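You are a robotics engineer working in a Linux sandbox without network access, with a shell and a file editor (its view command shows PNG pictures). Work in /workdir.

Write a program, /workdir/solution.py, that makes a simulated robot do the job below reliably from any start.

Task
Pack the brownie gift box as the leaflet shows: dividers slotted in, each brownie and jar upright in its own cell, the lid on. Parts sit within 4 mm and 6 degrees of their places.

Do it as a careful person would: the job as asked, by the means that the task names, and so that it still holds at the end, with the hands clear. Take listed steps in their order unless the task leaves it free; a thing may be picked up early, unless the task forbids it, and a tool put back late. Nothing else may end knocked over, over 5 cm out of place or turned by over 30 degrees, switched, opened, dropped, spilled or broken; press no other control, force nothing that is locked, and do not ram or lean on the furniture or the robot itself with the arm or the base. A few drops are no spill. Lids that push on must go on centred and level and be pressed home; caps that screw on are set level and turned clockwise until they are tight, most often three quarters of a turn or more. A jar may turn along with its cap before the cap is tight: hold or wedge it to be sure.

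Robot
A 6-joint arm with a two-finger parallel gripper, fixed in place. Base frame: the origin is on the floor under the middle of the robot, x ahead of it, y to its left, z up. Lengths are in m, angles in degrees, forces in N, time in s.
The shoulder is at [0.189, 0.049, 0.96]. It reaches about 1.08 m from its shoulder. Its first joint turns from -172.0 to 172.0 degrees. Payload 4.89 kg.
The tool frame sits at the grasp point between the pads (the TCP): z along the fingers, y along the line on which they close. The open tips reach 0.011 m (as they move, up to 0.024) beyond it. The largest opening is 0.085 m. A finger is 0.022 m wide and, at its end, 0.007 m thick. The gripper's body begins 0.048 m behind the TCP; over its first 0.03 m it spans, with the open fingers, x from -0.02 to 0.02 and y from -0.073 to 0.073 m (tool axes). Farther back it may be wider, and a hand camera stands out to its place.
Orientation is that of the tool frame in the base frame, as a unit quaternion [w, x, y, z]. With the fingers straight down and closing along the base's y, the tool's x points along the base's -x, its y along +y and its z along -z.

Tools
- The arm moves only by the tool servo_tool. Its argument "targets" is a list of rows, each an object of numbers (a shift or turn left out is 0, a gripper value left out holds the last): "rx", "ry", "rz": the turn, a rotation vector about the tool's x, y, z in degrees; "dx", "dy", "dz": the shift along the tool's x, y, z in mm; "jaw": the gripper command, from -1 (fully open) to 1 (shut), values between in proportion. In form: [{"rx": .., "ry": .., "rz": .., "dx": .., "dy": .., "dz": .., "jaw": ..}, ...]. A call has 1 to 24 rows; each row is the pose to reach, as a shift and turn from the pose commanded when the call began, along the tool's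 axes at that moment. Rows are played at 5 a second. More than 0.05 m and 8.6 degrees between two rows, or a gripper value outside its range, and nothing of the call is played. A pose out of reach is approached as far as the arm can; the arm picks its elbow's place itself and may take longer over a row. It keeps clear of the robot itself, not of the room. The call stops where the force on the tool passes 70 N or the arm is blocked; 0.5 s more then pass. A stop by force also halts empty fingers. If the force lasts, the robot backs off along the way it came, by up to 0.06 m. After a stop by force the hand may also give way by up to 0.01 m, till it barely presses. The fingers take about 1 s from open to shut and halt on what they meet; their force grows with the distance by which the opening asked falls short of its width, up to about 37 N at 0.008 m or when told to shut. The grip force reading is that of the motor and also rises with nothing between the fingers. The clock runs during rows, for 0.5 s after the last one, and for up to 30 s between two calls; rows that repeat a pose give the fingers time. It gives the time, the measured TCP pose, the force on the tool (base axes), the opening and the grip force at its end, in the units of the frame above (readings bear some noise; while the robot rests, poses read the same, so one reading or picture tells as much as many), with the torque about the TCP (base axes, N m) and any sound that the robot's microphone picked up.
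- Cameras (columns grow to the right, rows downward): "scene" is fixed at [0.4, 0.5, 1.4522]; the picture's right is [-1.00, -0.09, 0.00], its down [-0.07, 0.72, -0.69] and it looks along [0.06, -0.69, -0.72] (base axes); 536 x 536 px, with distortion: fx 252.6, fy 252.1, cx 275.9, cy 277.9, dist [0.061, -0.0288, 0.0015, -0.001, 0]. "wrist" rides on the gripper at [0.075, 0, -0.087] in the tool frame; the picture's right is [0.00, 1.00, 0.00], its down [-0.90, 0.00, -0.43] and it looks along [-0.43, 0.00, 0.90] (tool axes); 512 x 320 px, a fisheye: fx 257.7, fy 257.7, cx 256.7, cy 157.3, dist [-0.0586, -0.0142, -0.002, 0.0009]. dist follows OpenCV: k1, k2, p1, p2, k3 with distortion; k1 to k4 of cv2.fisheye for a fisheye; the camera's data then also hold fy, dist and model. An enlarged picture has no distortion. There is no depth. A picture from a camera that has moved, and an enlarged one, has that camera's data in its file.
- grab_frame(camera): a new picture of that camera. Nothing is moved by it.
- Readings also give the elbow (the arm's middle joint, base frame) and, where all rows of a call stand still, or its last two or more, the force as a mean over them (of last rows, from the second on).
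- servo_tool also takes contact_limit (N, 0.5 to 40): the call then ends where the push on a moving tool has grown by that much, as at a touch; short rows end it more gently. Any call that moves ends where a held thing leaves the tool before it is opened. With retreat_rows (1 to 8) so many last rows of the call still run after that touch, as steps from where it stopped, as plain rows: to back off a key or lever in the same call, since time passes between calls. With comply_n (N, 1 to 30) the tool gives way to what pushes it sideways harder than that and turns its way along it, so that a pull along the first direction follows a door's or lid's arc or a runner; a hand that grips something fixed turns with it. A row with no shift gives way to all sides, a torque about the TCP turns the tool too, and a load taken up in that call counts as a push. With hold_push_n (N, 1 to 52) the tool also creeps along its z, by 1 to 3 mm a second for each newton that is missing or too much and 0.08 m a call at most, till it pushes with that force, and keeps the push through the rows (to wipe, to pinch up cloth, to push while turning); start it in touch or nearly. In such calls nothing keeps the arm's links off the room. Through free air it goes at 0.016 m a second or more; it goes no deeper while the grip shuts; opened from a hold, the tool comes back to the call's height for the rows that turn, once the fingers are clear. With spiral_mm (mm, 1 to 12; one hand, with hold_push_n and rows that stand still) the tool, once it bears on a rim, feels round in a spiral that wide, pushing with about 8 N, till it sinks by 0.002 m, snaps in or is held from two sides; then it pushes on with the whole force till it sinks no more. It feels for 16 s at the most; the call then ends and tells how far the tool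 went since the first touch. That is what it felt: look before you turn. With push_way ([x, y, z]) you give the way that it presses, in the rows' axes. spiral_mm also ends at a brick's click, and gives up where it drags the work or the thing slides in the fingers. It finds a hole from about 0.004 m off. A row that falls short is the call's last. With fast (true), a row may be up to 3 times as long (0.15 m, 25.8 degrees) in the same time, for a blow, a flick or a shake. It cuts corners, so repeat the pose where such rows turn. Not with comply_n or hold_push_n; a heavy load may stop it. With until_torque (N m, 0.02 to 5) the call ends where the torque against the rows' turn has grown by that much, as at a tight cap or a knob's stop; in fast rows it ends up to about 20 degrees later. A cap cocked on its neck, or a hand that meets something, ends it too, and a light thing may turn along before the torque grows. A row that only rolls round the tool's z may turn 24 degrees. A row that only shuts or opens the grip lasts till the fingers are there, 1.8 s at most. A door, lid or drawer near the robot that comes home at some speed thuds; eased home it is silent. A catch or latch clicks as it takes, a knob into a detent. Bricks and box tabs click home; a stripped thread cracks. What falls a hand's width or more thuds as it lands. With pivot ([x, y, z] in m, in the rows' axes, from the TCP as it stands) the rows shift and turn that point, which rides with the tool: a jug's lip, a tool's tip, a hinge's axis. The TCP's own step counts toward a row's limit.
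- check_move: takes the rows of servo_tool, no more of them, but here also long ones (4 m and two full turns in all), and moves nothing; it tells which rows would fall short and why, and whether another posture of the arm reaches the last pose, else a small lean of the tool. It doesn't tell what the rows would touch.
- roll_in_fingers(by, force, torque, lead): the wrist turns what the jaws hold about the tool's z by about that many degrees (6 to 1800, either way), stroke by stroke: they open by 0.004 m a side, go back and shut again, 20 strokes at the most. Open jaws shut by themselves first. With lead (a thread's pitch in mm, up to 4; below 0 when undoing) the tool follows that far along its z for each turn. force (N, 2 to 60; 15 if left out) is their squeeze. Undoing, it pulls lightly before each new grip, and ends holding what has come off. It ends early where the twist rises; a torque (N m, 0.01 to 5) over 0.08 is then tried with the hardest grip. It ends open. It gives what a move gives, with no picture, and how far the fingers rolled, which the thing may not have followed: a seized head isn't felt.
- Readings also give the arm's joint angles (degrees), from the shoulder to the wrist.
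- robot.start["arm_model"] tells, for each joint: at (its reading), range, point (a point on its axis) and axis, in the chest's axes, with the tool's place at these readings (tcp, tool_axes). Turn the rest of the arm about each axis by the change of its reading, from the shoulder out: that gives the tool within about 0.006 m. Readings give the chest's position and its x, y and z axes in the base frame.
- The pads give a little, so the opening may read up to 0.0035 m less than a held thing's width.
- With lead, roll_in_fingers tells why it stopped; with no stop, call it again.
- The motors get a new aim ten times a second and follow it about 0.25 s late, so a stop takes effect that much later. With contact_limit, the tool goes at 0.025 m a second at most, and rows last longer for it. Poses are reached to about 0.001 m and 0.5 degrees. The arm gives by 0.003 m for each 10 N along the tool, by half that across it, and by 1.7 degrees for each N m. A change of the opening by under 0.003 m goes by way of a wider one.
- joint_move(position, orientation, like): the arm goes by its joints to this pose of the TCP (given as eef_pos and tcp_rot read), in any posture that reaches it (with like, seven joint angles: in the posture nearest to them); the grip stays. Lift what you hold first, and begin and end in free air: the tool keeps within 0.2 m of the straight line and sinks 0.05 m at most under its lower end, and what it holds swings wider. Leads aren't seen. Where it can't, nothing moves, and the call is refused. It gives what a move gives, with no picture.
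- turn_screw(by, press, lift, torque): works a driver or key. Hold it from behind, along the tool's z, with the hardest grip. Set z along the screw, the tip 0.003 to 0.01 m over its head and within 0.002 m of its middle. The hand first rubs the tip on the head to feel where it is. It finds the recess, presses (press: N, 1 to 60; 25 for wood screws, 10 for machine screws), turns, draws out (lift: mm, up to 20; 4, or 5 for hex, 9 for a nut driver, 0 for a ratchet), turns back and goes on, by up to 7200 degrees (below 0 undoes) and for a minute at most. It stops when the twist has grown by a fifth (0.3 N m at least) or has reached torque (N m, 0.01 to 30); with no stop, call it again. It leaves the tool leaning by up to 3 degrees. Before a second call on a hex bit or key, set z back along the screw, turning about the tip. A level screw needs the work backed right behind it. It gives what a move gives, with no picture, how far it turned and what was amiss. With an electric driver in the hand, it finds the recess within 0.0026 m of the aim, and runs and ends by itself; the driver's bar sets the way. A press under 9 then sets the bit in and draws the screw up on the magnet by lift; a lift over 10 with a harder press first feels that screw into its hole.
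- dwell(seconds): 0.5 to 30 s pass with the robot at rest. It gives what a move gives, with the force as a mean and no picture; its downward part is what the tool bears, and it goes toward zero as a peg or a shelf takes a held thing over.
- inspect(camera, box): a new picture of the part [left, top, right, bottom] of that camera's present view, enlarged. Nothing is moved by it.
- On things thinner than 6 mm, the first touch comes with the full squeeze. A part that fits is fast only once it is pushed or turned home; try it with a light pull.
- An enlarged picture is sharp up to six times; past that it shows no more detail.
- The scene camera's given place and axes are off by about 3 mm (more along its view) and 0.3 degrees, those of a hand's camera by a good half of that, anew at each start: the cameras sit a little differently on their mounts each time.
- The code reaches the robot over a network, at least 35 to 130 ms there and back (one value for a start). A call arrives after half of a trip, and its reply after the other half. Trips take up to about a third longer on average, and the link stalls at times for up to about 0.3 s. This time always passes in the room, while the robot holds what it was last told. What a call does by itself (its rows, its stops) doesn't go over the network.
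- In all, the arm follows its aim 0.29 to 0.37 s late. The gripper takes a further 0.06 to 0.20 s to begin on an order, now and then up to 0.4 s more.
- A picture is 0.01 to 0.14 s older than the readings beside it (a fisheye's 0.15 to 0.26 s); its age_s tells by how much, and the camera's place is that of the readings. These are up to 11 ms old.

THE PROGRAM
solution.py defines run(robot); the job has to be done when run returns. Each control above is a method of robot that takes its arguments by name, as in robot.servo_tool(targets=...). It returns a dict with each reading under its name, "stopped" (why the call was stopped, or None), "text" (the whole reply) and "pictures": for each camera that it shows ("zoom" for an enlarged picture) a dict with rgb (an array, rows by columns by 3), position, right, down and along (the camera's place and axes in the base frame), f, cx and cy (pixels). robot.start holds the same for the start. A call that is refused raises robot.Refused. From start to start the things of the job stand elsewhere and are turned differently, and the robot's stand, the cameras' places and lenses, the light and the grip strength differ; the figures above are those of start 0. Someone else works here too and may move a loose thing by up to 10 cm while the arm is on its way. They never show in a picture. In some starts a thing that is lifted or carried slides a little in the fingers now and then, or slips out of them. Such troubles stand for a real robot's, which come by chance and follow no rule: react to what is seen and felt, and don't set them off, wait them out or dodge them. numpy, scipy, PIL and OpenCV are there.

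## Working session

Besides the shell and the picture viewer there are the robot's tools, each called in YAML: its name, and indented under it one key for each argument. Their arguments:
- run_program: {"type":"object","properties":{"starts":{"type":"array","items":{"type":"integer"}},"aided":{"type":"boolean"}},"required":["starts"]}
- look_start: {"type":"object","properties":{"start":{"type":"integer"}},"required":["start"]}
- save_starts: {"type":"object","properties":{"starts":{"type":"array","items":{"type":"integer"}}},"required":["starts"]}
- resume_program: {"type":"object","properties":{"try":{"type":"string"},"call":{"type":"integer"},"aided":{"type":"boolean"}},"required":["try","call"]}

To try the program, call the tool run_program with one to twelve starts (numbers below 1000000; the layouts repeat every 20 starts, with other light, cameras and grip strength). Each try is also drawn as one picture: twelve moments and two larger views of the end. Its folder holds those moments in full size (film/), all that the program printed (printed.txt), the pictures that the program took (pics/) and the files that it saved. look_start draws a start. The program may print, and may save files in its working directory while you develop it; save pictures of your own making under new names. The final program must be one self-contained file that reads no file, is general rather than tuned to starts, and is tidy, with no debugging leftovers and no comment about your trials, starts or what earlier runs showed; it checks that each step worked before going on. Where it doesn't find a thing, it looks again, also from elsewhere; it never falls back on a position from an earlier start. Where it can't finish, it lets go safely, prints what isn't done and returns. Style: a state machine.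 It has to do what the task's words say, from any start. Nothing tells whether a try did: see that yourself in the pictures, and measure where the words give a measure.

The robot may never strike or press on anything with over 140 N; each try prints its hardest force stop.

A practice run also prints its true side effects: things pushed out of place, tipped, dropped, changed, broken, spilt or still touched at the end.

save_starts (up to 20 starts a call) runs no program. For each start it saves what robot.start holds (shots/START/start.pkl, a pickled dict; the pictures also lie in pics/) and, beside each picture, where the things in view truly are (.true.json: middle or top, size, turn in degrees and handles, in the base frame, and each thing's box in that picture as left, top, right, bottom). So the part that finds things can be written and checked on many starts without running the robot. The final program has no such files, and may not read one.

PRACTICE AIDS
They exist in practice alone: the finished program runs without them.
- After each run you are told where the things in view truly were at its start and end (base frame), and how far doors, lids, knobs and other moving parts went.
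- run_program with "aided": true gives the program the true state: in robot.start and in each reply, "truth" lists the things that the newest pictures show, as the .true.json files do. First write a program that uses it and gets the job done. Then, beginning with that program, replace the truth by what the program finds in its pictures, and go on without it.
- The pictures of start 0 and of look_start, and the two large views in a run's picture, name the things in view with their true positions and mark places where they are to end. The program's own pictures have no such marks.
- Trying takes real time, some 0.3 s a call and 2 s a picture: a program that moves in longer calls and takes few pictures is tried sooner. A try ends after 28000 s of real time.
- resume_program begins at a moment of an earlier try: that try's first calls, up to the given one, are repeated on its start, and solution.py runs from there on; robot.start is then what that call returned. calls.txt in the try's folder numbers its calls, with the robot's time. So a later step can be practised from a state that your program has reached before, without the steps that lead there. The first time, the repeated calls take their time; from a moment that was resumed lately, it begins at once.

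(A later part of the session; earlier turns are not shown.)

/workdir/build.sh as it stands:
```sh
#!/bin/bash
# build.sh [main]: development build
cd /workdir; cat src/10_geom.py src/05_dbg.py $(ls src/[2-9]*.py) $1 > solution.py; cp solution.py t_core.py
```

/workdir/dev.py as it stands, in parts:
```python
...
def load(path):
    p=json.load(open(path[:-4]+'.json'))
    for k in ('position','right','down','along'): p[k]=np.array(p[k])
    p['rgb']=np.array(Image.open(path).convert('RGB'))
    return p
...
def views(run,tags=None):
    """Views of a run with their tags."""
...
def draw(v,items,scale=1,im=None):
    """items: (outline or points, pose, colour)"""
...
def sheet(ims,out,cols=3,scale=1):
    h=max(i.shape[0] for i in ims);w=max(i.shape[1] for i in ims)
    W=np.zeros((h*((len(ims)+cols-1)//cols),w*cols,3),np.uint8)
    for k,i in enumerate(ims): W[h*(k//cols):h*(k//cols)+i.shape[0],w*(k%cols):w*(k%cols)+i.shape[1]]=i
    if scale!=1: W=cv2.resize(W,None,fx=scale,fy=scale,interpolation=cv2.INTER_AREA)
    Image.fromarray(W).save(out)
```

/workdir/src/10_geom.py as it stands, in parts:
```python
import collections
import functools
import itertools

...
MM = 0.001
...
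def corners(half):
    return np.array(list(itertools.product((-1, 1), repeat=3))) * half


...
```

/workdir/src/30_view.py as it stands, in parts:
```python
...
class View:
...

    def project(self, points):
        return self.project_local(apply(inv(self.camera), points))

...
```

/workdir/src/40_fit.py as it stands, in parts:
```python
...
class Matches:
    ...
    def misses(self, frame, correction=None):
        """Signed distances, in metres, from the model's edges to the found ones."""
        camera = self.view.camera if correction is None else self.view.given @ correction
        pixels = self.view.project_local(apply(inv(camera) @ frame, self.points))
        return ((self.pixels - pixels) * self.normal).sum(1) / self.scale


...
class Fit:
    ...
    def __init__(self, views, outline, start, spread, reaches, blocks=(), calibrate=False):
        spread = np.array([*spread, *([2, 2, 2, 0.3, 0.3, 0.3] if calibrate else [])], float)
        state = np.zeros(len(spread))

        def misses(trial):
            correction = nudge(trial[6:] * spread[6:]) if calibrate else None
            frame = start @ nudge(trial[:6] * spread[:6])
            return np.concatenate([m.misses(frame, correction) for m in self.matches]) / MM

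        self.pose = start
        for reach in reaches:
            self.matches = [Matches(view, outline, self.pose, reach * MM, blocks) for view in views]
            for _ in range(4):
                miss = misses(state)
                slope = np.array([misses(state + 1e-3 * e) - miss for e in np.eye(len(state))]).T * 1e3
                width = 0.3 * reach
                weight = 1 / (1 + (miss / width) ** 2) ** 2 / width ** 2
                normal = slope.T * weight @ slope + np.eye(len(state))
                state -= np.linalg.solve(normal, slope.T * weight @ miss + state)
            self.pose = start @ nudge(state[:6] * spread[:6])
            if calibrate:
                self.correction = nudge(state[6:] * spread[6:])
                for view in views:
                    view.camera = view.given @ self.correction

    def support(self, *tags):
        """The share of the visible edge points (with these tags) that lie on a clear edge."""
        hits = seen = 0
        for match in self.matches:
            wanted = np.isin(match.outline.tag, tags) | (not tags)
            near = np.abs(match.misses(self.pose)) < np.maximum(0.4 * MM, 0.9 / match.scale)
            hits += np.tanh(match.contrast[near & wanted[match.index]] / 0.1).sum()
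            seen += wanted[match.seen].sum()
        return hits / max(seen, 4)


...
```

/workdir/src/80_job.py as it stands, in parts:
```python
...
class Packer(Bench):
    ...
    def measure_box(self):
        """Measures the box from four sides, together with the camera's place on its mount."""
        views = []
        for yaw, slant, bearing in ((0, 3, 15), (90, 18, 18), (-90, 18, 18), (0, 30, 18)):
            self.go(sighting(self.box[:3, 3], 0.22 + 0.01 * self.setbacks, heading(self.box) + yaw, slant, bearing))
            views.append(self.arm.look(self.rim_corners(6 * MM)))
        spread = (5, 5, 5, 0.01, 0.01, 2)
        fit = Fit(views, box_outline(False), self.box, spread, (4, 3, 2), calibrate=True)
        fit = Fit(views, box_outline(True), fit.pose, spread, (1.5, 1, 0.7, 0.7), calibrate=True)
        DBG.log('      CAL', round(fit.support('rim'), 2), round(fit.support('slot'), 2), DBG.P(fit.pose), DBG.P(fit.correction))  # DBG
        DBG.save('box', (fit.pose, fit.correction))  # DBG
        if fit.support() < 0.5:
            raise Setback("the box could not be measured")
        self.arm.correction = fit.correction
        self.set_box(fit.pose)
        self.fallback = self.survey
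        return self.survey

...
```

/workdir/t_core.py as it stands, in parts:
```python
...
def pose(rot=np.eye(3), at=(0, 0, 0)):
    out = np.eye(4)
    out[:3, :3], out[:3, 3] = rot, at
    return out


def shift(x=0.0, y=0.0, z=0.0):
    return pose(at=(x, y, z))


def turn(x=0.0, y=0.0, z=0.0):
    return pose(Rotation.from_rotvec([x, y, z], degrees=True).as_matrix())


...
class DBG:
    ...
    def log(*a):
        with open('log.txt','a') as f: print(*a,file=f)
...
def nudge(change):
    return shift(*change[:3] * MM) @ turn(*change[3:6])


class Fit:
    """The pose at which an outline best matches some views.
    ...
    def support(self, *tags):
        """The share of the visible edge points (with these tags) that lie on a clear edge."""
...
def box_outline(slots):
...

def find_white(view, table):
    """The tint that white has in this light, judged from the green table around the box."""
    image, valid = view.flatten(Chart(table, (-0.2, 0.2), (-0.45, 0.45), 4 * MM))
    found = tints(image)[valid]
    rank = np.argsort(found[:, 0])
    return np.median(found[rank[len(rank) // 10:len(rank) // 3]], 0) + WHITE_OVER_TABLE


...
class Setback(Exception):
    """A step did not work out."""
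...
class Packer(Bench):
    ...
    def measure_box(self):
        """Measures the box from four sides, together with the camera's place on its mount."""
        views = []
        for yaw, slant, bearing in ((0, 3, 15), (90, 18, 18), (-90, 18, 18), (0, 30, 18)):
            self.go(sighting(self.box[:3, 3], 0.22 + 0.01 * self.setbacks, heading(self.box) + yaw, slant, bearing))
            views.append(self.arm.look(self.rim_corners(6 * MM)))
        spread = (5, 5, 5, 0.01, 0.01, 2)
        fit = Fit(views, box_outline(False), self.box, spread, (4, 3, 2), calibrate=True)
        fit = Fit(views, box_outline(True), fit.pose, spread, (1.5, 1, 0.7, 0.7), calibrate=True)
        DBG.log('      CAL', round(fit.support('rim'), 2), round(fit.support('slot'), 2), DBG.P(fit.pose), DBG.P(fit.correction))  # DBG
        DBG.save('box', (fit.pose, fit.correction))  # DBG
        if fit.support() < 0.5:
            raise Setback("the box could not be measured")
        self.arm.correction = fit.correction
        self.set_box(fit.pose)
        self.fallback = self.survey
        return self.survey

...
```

View /workdir/runs/011_start13/film.png

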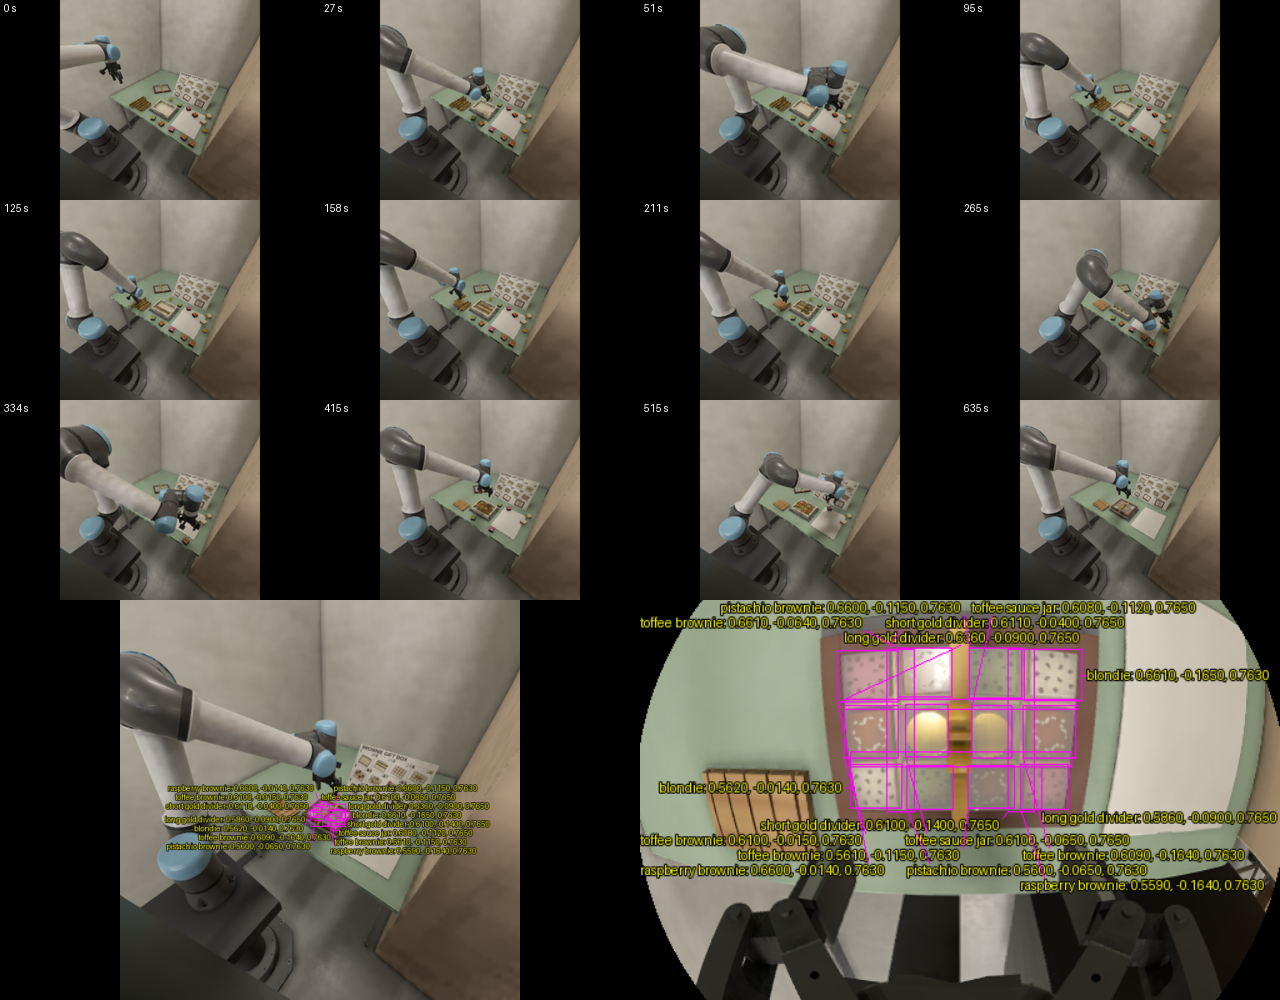

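```bash
cd /workdir && cp solution.py v/solution_011.py && grep -E "CAL|box |MAP|rack|  lid|held|insert [TF]|track" runs/011_start13/log.txt | cut -c1-130 | head -90
```

```text
find_box long
      box 0.71 [607.2 -94.3 790.8] [-0. -0. -0.]
measure_box long
      CAL 0.51 0.05 [606.8 -93.8 785.2] [-0.  -0.  -0.1] [ 1.6 -1.2  5.2] [ 0.  -0.   0.1]
SETBACK 27.0 measure_box long the box could not be measured None [-19.  -0. 167.]
measure_box long
      CAL 0.5 0.59 [608.9 -90.6 784.8] [ 0.  0. -0.] [ 0.4  0.9 -0.3] [ 0.3  0.3 -0.1]
      rack 0.67 [515.  157.4 778.8] [ 0.  0. -4.]
      lid 0.94 0.83 [911.5 176.  756.2] [-0.1 -0.4 49.7]
      MAP 18 ['toff', 'toff', 'jar', 'toff', 'blon', 'jar', 'blon', 'toff', 'rasp', 'rasp', 'pist', 'pist', 'long', 'long', 'shor'
      held 0.81 1.0 [-1.2 -0.8  0. ] [-0.   0.   0.2]
      insert True [ 0.  -0.1 -0.1] [ 0.1 -0.1  0. ] -0.2 [ 0.9 -0.5  1. ]
      track 0.61 [ 0.5 -0.6 -0. ] [ 0. -0. -0.]
      held 0.83 1.0 [-1.1 -0.1  0. ] [-0.   0.  -0.1]
      insert True [ 0.1  0.4 -0.5] [ 0.1 -0.  -0.1] -0.5 [-2.  -0.2  9.2]
      track 0.57 [ 0.5  0.3 -0. ] [ 0.  -0.  -0.1]
      held 0.8 0.99 [-1.  -0.6 -0. ] [0.  0.  0.2]
      insert True [-0.1 -0.3  0.3] [ 0.1  0.1 -0.1] 0.3 [-0.4  0.7  0.2]
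      track 0.58 [-0.3  0.4 -0. ] [-0.   0.  -0.1]
      held 0.84 0.97 [ 0.6 -0.7 -0. ] [0.  0.  0.1]
      insert False [-0.3  0.1 37.5] [-0.3  0.2  0. ] 37.5 [ 0.4 -0.4  1.1]
      held 0.82 0.99 [-1.1 -0.   0. ] [ 0.  -0.  -0.1]
      insert True [-0.2 -0.4 -0.1] [ 0.  -0.1 -0.1] -0.1 [0.4 0.1 0.9]
      track 0.58 [-0.3 -0.2 -0. ] [-0. -0. -0.]
      held 0.83 0.94 [-0.9 -0.7 -0. ] [-0.   0.   0.4]
      insert True [ 0.9  0.7 -0.5] [-0.  -0.2  0.2] -0.5 [-2.   0.4 10.4]
      track 0.57 [ 0.2  0.1 -0. ] [-0.   0.   0.2]
      held 0.78 0.0 [-0.2 -0.6  1.2] [ 0.1 -0.5 -0. ]
      insert True [-0.  -0.2 18.7] [-0.   0.   0.2] -0.2 [-0.5 -0.2 -0.3]
      track 0.65 [ 0.1  0.4 -0. ] [-0.  -0.  -0.1]
      held 0.91 0.0 [-0.1 -0.2 -0.3] [-0.6  0.3  0.1]
      insert True [ 0.   0.  16.5] [-0.4  0.1  0.1] -0.4 [ 0.1  0.  -0.3]
      track 0.52 [-0.  -0.3 -0. ] [ 0.  -0.   0.1]
      held 0.99 0.0 [0.3 0.3 1.7] [ 0.1 -0.5  0.3]
      insert True [ 0.3  0.3 23. ] [-0.3 -0.1 -0.2] -0.0 [-0.2  0.1 -0.7]
      track 0.58 [ 0.8  0.3 -0. ] [-0.  -0.   0.2]
      held 0.97 0.0 [-0.1 -0.1  0.6] [-0.1  0.3 -0.1]
      insert True [-0.6 -0.5 22.6] [-0.2  0.2 -0.2] 0.4 [-0.6  0.2 -1.4]
      track 0.57 [-0.7 -0.1 -0. ] [-0.  -0.  -0.3]
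      held 0.96 0.0 [-0.1 -0.4  0.7] [-0.1  0.6  0.1]
      insert True [-0.2 -0.4 23.2] [-0.4  0.1  0. ] 0.3 [0.  0.4 0.1]
      track 0.63 [ 0.1  0.1 -0. ] [-0. -0.  0.]
      held 0.94 0.0 [-0.2  0.   1.2] [ 0.  -0.2  0.1]
      insert True [ 0.3  0.1 22.5] [-0.4 -0.1  0.2] -0.1 [0.  0.5 0.3]
      track 0.57 [ 0.  -0.5 -0. ] [-0.  0. -0.]
      held 0.99 0.0 [ 0.7 -1.5  0.1] [ 0.1 -0.2  0.3]
      insert True [ 0.6 -0.2 21.1] [-0.1 -0.4  0.1] -0.0 [ 0.3 -0.4 -0.7]
      track 0.64 [ 0.1  0.6 -0. ] [-0. -0.  0.]
      held 0.93 0.0 [ 0.2 -0.3  0.3] [-1.  -0.4 -0.4]
      insert True [ 0.4 -0.5 22.4] [-0.1 -0.4  0.1] 0.3 [ 0.3  0.5 -1.1]
      track 0.57 [-0.2 -0.2 -0. ] [-0.  0. -0.]
      held 0.92 0.0 [-0.2 -0.5 -0.5] [-0.2 -0.   0.2]
      insert True [ 0.7 -0.3 22.6] [-0.1 -0.3  0. ] 0.9 [-0.2 -0.4  0. ]
      track 0.57 [-0.1  0.  -0. ] [-0.  0. -0.]
    t505.2 n6 [ 765.6 -294.4  855.4] err[ 0.1 -0.5  0.3] F[0.1, 0.2, 0.0] T[-0.03, -0.01, 0.0] w36.6 g0.0   stopped in row 6: the 
SETBACK 505.2 grasp raspberry a move was cut short stopped in row 6: the held thi [ 157. -203.  117.]
      held 0.92 0.0 [-2.9 -0.1  4.2] [  1.6 -28.3   0.7]
      insert False [ 0.6 -0.6 36.3] [-0.1  0.   0.1] 6.1 [ 0.5 -0.3  0. ]
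      held 0.96 0.0 [-0.4  0.3 -5.6] [-2.8 28.3 -0.6]
      insert True [-0.2 -0.  20. ] [ 0.1  0.3 -0.2] -0.2 [ 0.8  0.1 -1.4]
      track 0.57 [ 0.  0. -0.] [ 0. -0. -0.]
      held 0.8 0.0 [-0.5  0.2 -0.8] [ 0.1  0.  -0.3]
      insert True [-0.3 -0.3 20.5] [ 0.   0.3 -0.1] -0.1 [-0.4 -0.6 -1.1]
      track 0.59 [ 0.6  0.1 -0. ] [-0.   0.   0.2]
      held 0.97 0.0 [-0.7  0.5 -0.6] [ 0.1  0.7 -0.3]
      insert True [-0.2 -0.6 21. ] [ 0.1 -0.1 -0.1] -0.0 [-0.2  0.5 -0.4]
      track 0.64 [-0.2  1.  -0. ] [-0.   0.  -0.2]
      held 0.79 0.0 [-0.9 -0.3 -0.8] [-1.1  0.  -0.4]
      insert True [ 0.5  0.  -1.3] [-0.2 -0.4  0.1] -1.3 [-5.   2.2 17.2]
```

```bash
cd /workdir && ls -la --time-style=full-iso runs/011_start13 | head -12 | cut -c25-; ls -la --time-style=full-iso runs/011_start13/pics | sed -n '4p;$p' | cut -c25-; grep -n -B14 -A3 "SETBACK 325" runs/011_start13/log.txt | cut -c1-250; grep -n -B5 -A26 "SETBACK 505" runs/011_start13/log.txt | cut -c1-200
```

```text
t    4096 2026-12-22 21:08:59.622272378 +0000 .
t    4096 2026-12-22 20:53:50.318313214 +0000 ..
t     440 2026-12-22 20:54:49.906677529 +0000 box.pkl
t    7238 1970-01-01 00:00:00.000000000 +0000 calls.txt
t    4096 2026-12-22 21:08:59.606272379 +0000 film
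t 1096065 1970-01-01 00:00:00.000000000 +0000 film.png
t   47096 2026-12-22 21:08:28.728664764 +0000 log.txt
t    4096 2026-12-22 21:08:28.636516444 +0000 pics
t    1065 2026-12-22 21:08:28.728664764 +0000 printed.txt
t   74182 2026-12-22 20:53:50.327458183 +0000 solution.py
t   52471 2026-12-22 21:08:28.642273770 +0000 views.pkl
    271 1970-01-01 00:00:00.000000000 +0000 000_scene.json
 290057 1970-01-01 00:00:00.000000000 +0000 375_zoom.png
311-    view 41 check
312-      track 0.58 [ 0.8  0.3 -0. ] [-0.  -0.   0.2]
313-318 toff 0.6 [-1.3  2.2] 0.9 
314-locate toffee
315-      plan toffee 19.5 (0.0, 180.0, 0.0, 0.0, 0.0, 0.055, 0.041, 0.012, 0.0)
316-      plan toffee 23.2 (0.0, 180.0, 0.0, 0.0, 0.0, 0.055, 0.041, 0.012, 0.0)
317-      plan toffee 16.4 (0.0, 180.0, 0.0, 0.0, 0.0, 0.055, 0.041, 0.012, 0.0)
318-    t321.9 n12 [ 446.9 -407.8  846.9] err[-0.6 -0.3  0.1] F[-0.27, -0.26, -0.03] T[0.01, 0.0, 0.0] w55.5 g0.1    
319-    view 42 locate
320-      remeasure toffee 0.97 1.0 [1.8 0.3 1.7] [ 0.   6.8 -0.1] z -0.0017 lean 0.7
321-grasp toffee
322-      plan toffee 19.6 (0.0, 180.0, 0.0, 0.0, 0.0, 0.055, 0.041, 0.012, 0.0)
323-    t323.7 n3 [ 448.4 -405.1  804.5] err[ 0.7 -0.5  0.6] F[0.0, -0.68, -0.08] T[-0.04, 0.01, 0.0] w55.5 g0.0    
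324-    t325.4 n3 [ 448.5 -405.4  790.2] err[ 0.8 -0.8 11.3] F[1.8, -0.6, 0.3] T[0.01, 0.01, -0.01] w55.5 g0.1 {'contact_limit': 6}  stopped in row 1: the force on the tool changed by as much as was asked; the commanded pose now lies on the row's lin
325:SETBACK 325.4 grasp toffee a move was cut short stopped in row 1: the force on [-162. -315.   51.]
326-recover toffee
327-    t326.9 n3 [ 448.5 -405.4  790.3] err[0.  0.  0.1] F[0.22, 0.14, 0.99] T[-0.04, 0.07, 0.03] w55.5 g0.2    
328-    t329.3 n8 [ 447.8 -404.3  855. ] err[-0.7  1.1  0.2] F[-0.27, -0.04, 0.0] T[0.0, 0.0, -0.01] w55.5 g0.0    
520-      plan raspberry 25.7 (0.0, 0.0, 0.0, 0.0, 0.0, 0.055, 0.041, 0.012, 0.0)
521-    t498.2 n3 [ 765.6 -294.4  810.3] err[ 0.2 -0.3  0.5] F[0.43, -0.04, -0.44] T[0.01, 0.0, -0.02] w55.3 g0.0    
522-    t500.5 n3 [ 766.  -293.5  785.8] err[0.6 0.6 1. ] F[0.23, 0.17, 0.06] T[0.0, -0.01, 0.02] w55.3 g0.2 {'contact_limit': 6}   
523-    t502.3 n3 [ 766.  -293.5  785.9] err[0.5 0.4 0.8] F[0.16, 0.14, 0.04] T[0.0, 0.03, 0.0] w41.0 g16.3    
524-    t505.2 n6 [ 765.6 -294.4  855.4] err[ 0.1 -0.5  0.3] F[0.1, 0.2, 0.0] T[-0.03, -0.01, 0.0] w36.6 g0.0   stopped in row 6: the held thing left the tool; the commanded pose is now the measured o
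525:SETBACK 505.2 grasp raspberry a move was cut short stopped in row 6: the held thi [ 157. -203.  117.]
526-recover raspberry
527-    t507.0 n3 [ 765.6 -294.4  855.4] err[0. 0. 0.] F[-0.06, 0.03, 0.1] T[-0.01, -0.01, 0.0] w54.7 g0.0    
528-    t508.4 n3 [ 765.6 -294.4  855.4] err[0. 0. 0.] F[-0.19, 0.06, 0.23] T[-0.01, 0.01, 0.01] w54.7 g0.1    
529-search raspberry
530-    t511.3 n10 [ 747.  -294.2  941.5] err[ 0.3  0.1 -0.6] F[-0.17, 0.22, 0.32] T[0.03, 0.0, -0.01] w84.8 g0.1    
531-    view 63 search
532-      shape 0.91 raspberry [ 0.77  -0.302  0.775] 0.93 1.0
533-locate raspberry
534-      plan raspberry 26.3 (0.0, 0.0, 0.0, 0.0, 0.0, 0.055, 0.041, 0.012, 0.0)
535-    t515.5 n10 [ 769.6 -301.2  855.5] err[-0.   0.4  0.3] F[0.13, -0.06, 0.03] T[-0.02, 0.0, 0.01] w54.9 g0.0    
536-    view 64 locate
537-      remeasure raspberry 0.96 1.0 [ 0.3 -0.3  0. ] [0.7 0.2 0.2] z 0.0046 lean 0.6
538-grasp raspberry
539-      plan raspberry 26.0 (0.0, 0.0, 0.0, 0.0, 0.0, 0.055, 0.041, 0.012, 0.0)
540-    t518.2 n6 [ 769.3 -302.1  810.7] err[-0.9 -0.5  0.5] F[0.08, -0.05, 0.11] T[0.03, 0.0, 0.0] w54.9 g0.0    
541-    t520.5 n3 [ 769.6 -301.9  785.7] err[-0.6 -0.3  0.5] F[0.02, -0.11, -0.01] T[0.03, -0.01, 0.02] w54.9 g0.2 {'contact_limit': 6}   
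542-    t523.0 n3 [ 769.6 -301.9  785.9] err[-0.5 -0.2  0.6] F[-0.07, 0.1, 0.2] T[0.0, -0.01, -0.01] w40.6 g16.8    
543-    t525.0 n6 [ 770.  -301.7  855.2] err[-0.1 -0.  -0.1] F[0.3, 0.5, -1.2] T[-0.01, 0.02, 0.01] w40.6 g17.1    
544-carry raspberry
545-    t527.9 n10 [ 558.5 -164.5  850.2] err[-0.2  0.6 -0.9] F[-0.46, 0.28, -0.34] T[0.0, 0.01, 0.0] w40.6 g16.9    
546-align raspberry
547-    view 65 align
548-      held 0.92 0.0 [-2.9 -0.1  4.2] [  1.6 -28.3   0.7]
549-insert raspberry
550-    t531.0 n9 [ 564.9 -165.   824.1] err[ 0.3 -0.5  0. ] F[-0.08, -0.14, -0.73] T[0.02, 0.01, -0.03] w40.6 g16.9    
551-    t533.1 n10 [ 565.2 -165.1  818.4] err[ 0.6 -0.6  4.3] F[0.5, -0.3, 0.0] T[0.04, -0.02, 0.0] w40.6 g16.9 {'contact_limit': 5}  stopped in row 8: the force on the tool changed by as much as was 
```

```bash
cd /workdir && sed -n 329,348p runs/011_start13/log.txt | cut -c1-170; python -c "
import dev
V=dev.views('runs/011_start13',[42,43,44,65,66,38])
print([(v.n,v.tag) for v in V])
dev.sheet([v.rgb for v in V],'v/a.png',3,.9)"
```

```text
search toffee
    t333.7 n18 [ 428.  -406.4  941.7] err[-0.9 -0.2 -0.4] F[0.11, 0.06, 0.09] T[-0.02, 0.0, 0.01] w85.3 g0.1    
    view 43 search
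      remeasure raspberry 0.92 1.0 [-0.1 -0.4  2. ] [-0.2  0.2  0.9] z -0.0004 lean 0.4
      remeasure toffee 0.31 0.08 [ 2.5 -0.2  9.5] [ 0.3 10.7  4.2] z 0.0078 lean 10.3
      shape 1.01 toffee [ 0.431 -0.429  0.768] 0.99 1.0
locate toffee
      plan toffee 19.3 (0.0, 270.0, 0.0, 0.0, 0.0, 0.055, 0.041, 0.012, 0.0)
      plan toffee 23.3 (0.0, 270.0, 0.0, 0.0, 0.0, 0.055, 0.041, 0.012, 0.0)
      plan toffee 19.5 (0.0, 270.0, 0.0, 0.0, 0.0, 0.055, 0.041, 0.012, 0.0)
    t338.1 n10 [ 441.4 -181.8  847.9] err[-0.7 -0.5 -0.6] F[0.29, 0.05, -0.08] T[0.02, 0.03, -0.02] w55.3 g0.1    
    view 44 locate
      remeasure toffee 1.0 1.0 [-0.5 -1.5  0. ] [0.2 0.1 0.2] z -0.002 lean 0.4
grasp toffee
      plan toffee 19.4 (0.0, 270.0, 0.0, 0.0, 0.0, 0.055, 0.041, 0.012, 0.0)
    t340.1 n3 [ 444.  -182.   802.3] err[ 0.5  0.  -1.3] F[0.36, -0.43, -0.11] T[0.02, -0.01, 0.01] w55.3 g0.1    
    t342.4 n3 [ 443.9 -181.7  778.6] err[0.4 0.3 0. ] F[-0.27, 0.09, -0.23] T[0.02, 0.01, 0.03] w55.3 g0.0 {'contact_limit': 6}   
    t344.2 n3 [ 443.9 -181.7  778.8] err[0.3 0.3 0.2] F[-0.03, -0.21, 0.08] T[-0.01, 0.02, 0.0] w40.6 g16.7    
    t346.2 n6 [ 443.8 -181.   849.2] err[0.2 1.  0.6] F[0.1, -0.5, -0.7] T[0.0, 0.04, 0.0] w40.6 g16.1    
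carry toffee
[(38, 'check'), (42, 'locate'), (43, 'search'), (44, 'locate'), (65, 'align'), (66, 'align')]
```

View /workdir/v/a.png

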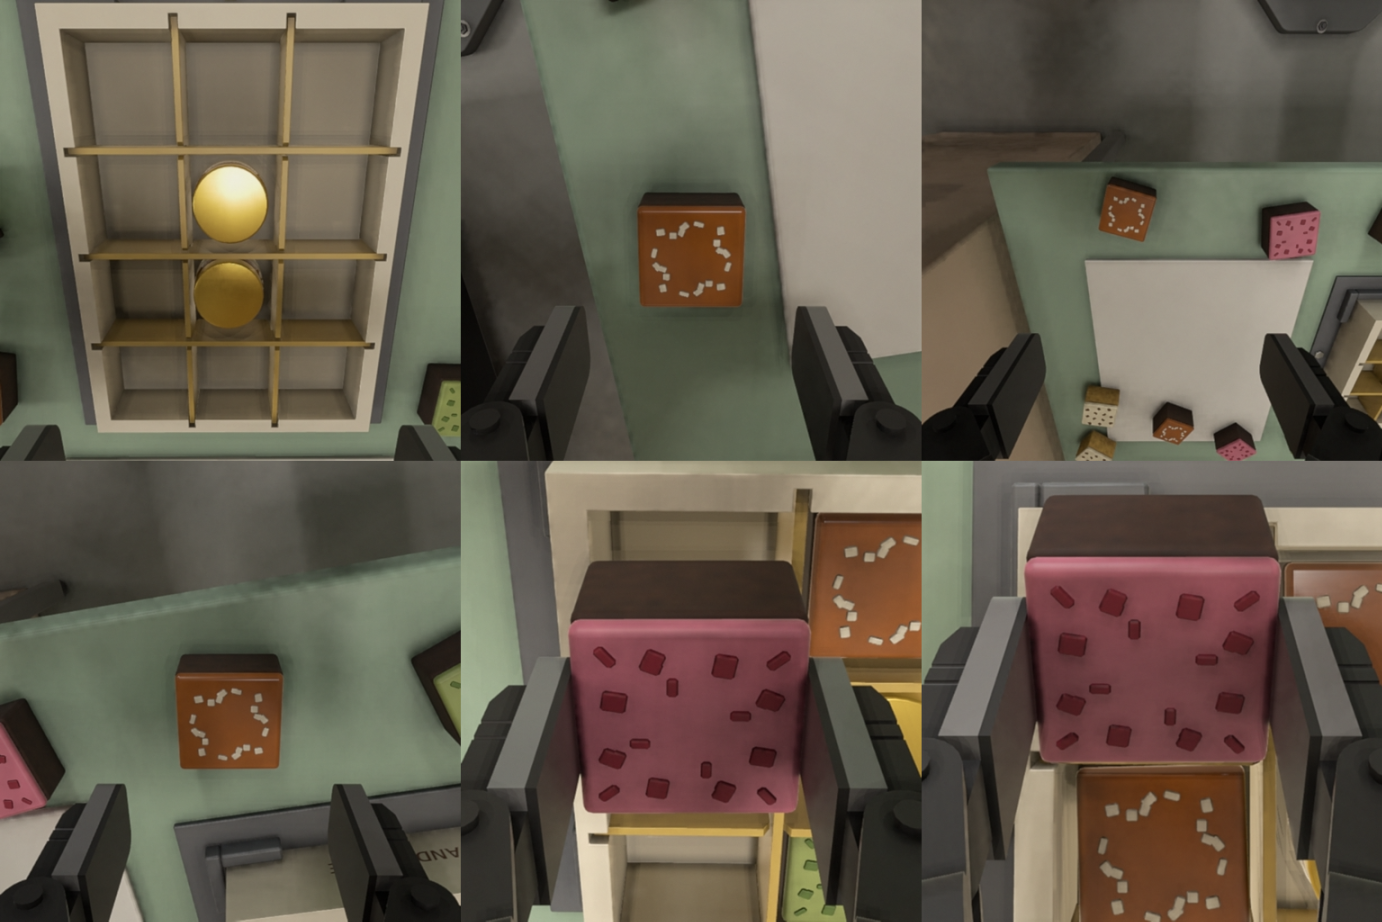

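```bash
cd /workdir && cat > t_cal.py <<'E'
import pickle,numpy as np,dev,truth,sys
from t_core import *
rng=np.random.default_rng(0); ims=[]
for run,s in (('008_start8',8),('008_start1',1),('008_start0',0),('008_start13',13),('009_start13',13),('011_start13',13)):
    V=dev.views('runs/'+run,['cal','measure_box'])[:4]
    x,y,a=truth.BOX[s]; R=[]
    for k in range(6):
        for v in V: v.camera=v.given
        B=shift(x,y,.786)@turn(z=a)@nudge(rng.normal(size=6)*[3,3,3,0,0,.5])
        fit=fit_box(V,B)
        R.append([*fit.pose[:3,3]*1000,*fit.correction[:3,3]*1000,fit.support('rim'),fit.support('slot')])
    R=np.array(R); m=np.median(R,0); print(run,np.round(m,2),'bad',(np.abs(R-m)[:,:3].max(1)>.3).sum(), np.round(pickle.load(open(f'runs/{run}/box.pkl','rb'))[0][:3,3]*1000,1))
    if run.startswith('011'): ims=[dev.draw(v,[(box_outline(True),fit.pose,(255,0,0))]) for v in V]
dev.sheet(ims,'v/a.png',2,1.3)
E
python - <<'E'
s=open('src/65_find.py').read()
s=s.replace('''def find_white(''','''def fit_box(views, guess):
    """The box's exact pose, together with the camera's place on its mount."""
    spread = (5, 5, 5, 0.01, 0.01, 2)
    fit = Fit(views, box_outline(False), guess, spread, (4, 3, 2), calibrate=True)
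    return Fit(views, box_outline(True), fit.pose, spread, (1.5, 1, 0.7, 0.7), calibrate=True)


def find_white(''')
open('src/65_find.py','w').write(s)
s=open('src/80_job.py').read()
a=s.index("        spread = (5, 5, 5, 0.01"); b=s.index("        DBG.log('      CAL'")
s=s[:a]+"        fit = fit_box(views, self.box)\n"+s[b:]
open('src/80_job.py','w').write(s)
E
./build.sh; python t_cal.py
```

```text
Traceback (most recent call last):
  File "/workdir/t_cal.py", line 10, in <module>
    fit=fit_box(V,B)
  File "/workdir/t_core.py", line 1001, in fit_box
    fit = Fit(views, box_outline(False), guess, spread, (4, 3, 2), calibrate=True)
  File "/workdir/t_core.py", line 536, in __init__
    miss = misses(state)
  File "/workdir/t_core.py", line 530, in misses
    return np.concatenate([m.misses(frame, correction) for m in self.matches]) / MM
           ~~~~~~~~~~~~~~^^^^^^^^^^^^^^^^^^^^^^^^^^^^^^^^^^^^^^^^^^^^^^^^^^^^^
ValueError: need at least one array to concatenate
```

View /workdir/v/a.png

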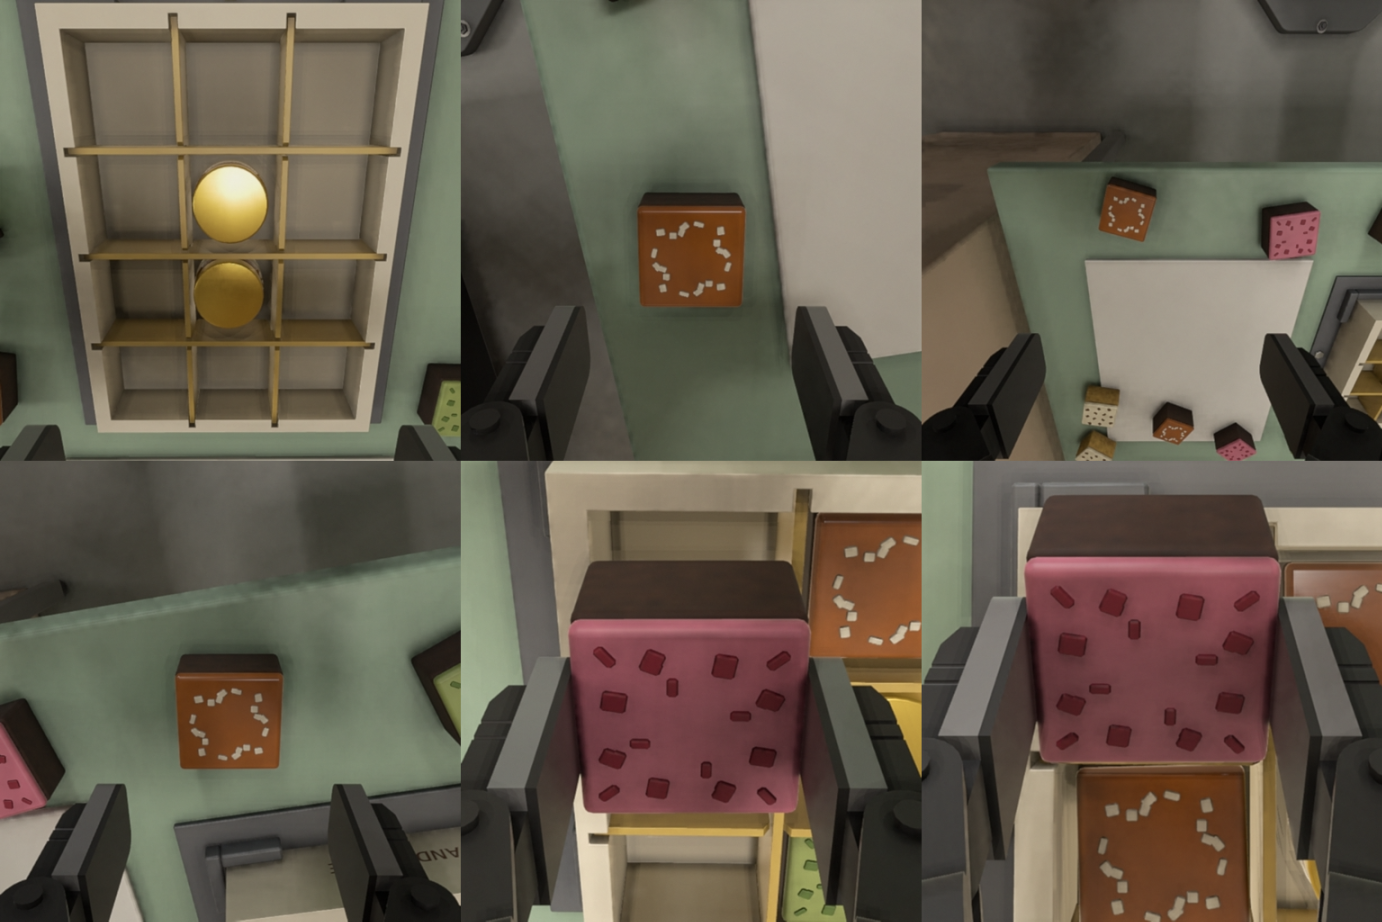

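```bash
cd /workdir && python -c "
import dev
for r in ('008_start8','009_start13'): print([(v.n,v.tag) for v in dev.views('runs/'+r)][:9])"; sed -i "s/V=dev.views('runs\/'+run,\['cal','measure_box'\])\[:4\]/V=dev.views('runs\/'+run,['cal','measure_box']) or dev.views('runs\/'+run,[3,4,5,6]); V=V[:4]/" t_cal.py; python t_cal.py
```

```text
[(1, 'overview'), (2, 'box'), (3, 'leaflet'), (4, 'box'), (5, 'box'), (6, 'box'), (7, 'box'), (8, 'survey'), (9, 'survey')]
[(1, 'box'), (2, 'overview'), (3, 'cal'), (4, 'cal'), (5, 'cal'), (6, 'cal'), (7, 'rack'), (8, 'predivider'), (9, 'inhand')]
008_start8 [ 659.18 -139.25  786.45    0.31   -1.77   -1.75    0.98    0.99] bad 2 [ 659.2 -139.3  786.3]
008_start1 [ 710.71 -139.96  785.66    1.01    1.14   -1.01    0.66    0.55] bad 3 [ 710.7 -140.   786. ]
008_start0 [559.79 -41.01 785.46   0.29   0.23  -4.52   0.93   0.98] bad 2 [559.8 -41.  785.1]
008_start13 [609.46 -90.1  785.77   1.62  -0.12  -2.32   0.77   0.58] bad 3 [609.5 -90.1 785.8]
009_start13 [609.35 -90.16 785.98   1.28   0.06  -2.56   0.97   1.  ] bad 1 [609.3 -90.2 786. ]
011_start13 [609.35 -90.2  785.87   1.45   0.02  -2.57   0.98   1.  ] bad 1 [608.9 -90.6 784.8]
```

```bash
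cd /workdir && python - <<'E'
s=open('src/40_fit.py').read()
s=s.replace('''            if calibrate:
                self.correction = nudge(state[6:] * spread[6:])
                for view in views:
                    view.camera = view.given @ self.correction
''','''            if calibrate:
                self.correction = nudge(state[6:] * spread[6:])
                views = [view.corrected(self.correction) for view in views]
''')
a=s.index('    def support(')
s=s[:a]+'''    def tally(self, *tags):
        """Of the visible edge points (with these tags): how many lie on a clear edge, and their number."""
        hits = seen = 0
        for match in self.matches:
            wanted = np.isin(match.outline.tag, tags) | (not tags)
            near = np.abs(match.misses(self.pose)) < np.maximum(0.4 * MM, 0.9 / match.scale)
            hits += np.tanh(match.contrast[near & wanted[match.index]] / 0.1).sum()
            seen += wanted[match.seen].sum()
        return hits, seen

    def support(self, *tags):
        hits, seen = self.tally(*tags)
        return float(hits / max(seen, 4))

    def evidence(self):
        hits, seen = self.tally()
        return hits - 0.3 * seen


def best_fit(views, outline, starts, *settings, **options):
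    return max((Fit(views, outline, start, *settings, **options) for start in starts), key=Fit.evidence)

'''
open('src/40_fit.py','w').write(s)
s=open('src/30_view.py').read()
s=s.replace('''    def project(self, points):''','''    def corrected(self, correction):
        other = copy.copy(self)
        other.camera = self.given @ correction
        return other

    def project(self, points):''')
open('src/30_view.py','w').write(s)
s=open('src/10_geom.py').read()
s=s.replace("import functools\n","import copy\nimport functools\n")
open('src/10_geom.py','w').write(s)
s=open('src/65_find.py').read()
a=s.index("    spread = (5, 5, 5, 0.01, 0.01, 2)"); b=s.index("def find_white")
s=s[:a]+'''    starts = [guess] + [guess @ shift(*corner) for corner in corners(4 * MM)]
    return best_fit(views, box_outline(True), starts, (5, 5, 5, 0.01, 0.01, 2), (6, 4, 2.5, 1.5, 1, 0.7), calibrate=True)


'''+s[b:]
open('src/65_find.py','w').write(s)
s=open('src/80_job.py').read()
s=s.replace('''        if fit.support() < 0.5:
            raise Setback("the box could not be measured")''','''        if fit.support() < 0.75 - 0.04 * self.setbacks:
            raise Setback("the box could not be measured")''')
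open('src/80_job.py','w').write(s)
E
./build.sh; sed -i 's/\[3,3,3,0,0,.5\]/[4,4,4,0,0,.7]/; s/or dev.views(.runs\/.+run,\[3,4,5,6\])/or dev.views("runs\/"+run,[4,5,6,7])/; s/dev.draw(v,/dev.draw(v.corrected(fit.correction),/' t_cal.py; time python t_cal.py
```

```text
008_start8 [ 659.18 -139.28  786.29    0.64   -1.57   -1.65    0.96    1.  ] bad 0 [ 659.2 -139.3  786.3]
008_start1 [ 710.74 -139.97  786.05    1.48    1.46   -1.39    0.96    1.  ] bad 0 [ 710.7 -140.   786. ]
008_start0 [559.77 -41.01 785.19   0.29   0.14  -4.29   0.91   0.99] bad 0 [559.8 -41.  785.1]
008_start13 [609.47 -90.11 785.88   1.7   -0.01  -2.44   0.97   1.  ] bad 0 [609.5 -90.1 785.8]
009_start13 [609.35 -90.16 785.98   1.28   0.06  -2.56   0.97   1.  ] bad 0 [609.3 -90.2 786. ]
011_start13 [609.35 -90.19 785.87   1.45   0.02  -2.57   0.98   1.  ] bad 0 [608.9 -90.6 784.8]
real	1m9.729s
user	0m56.470s
sys	0m0.232s
```

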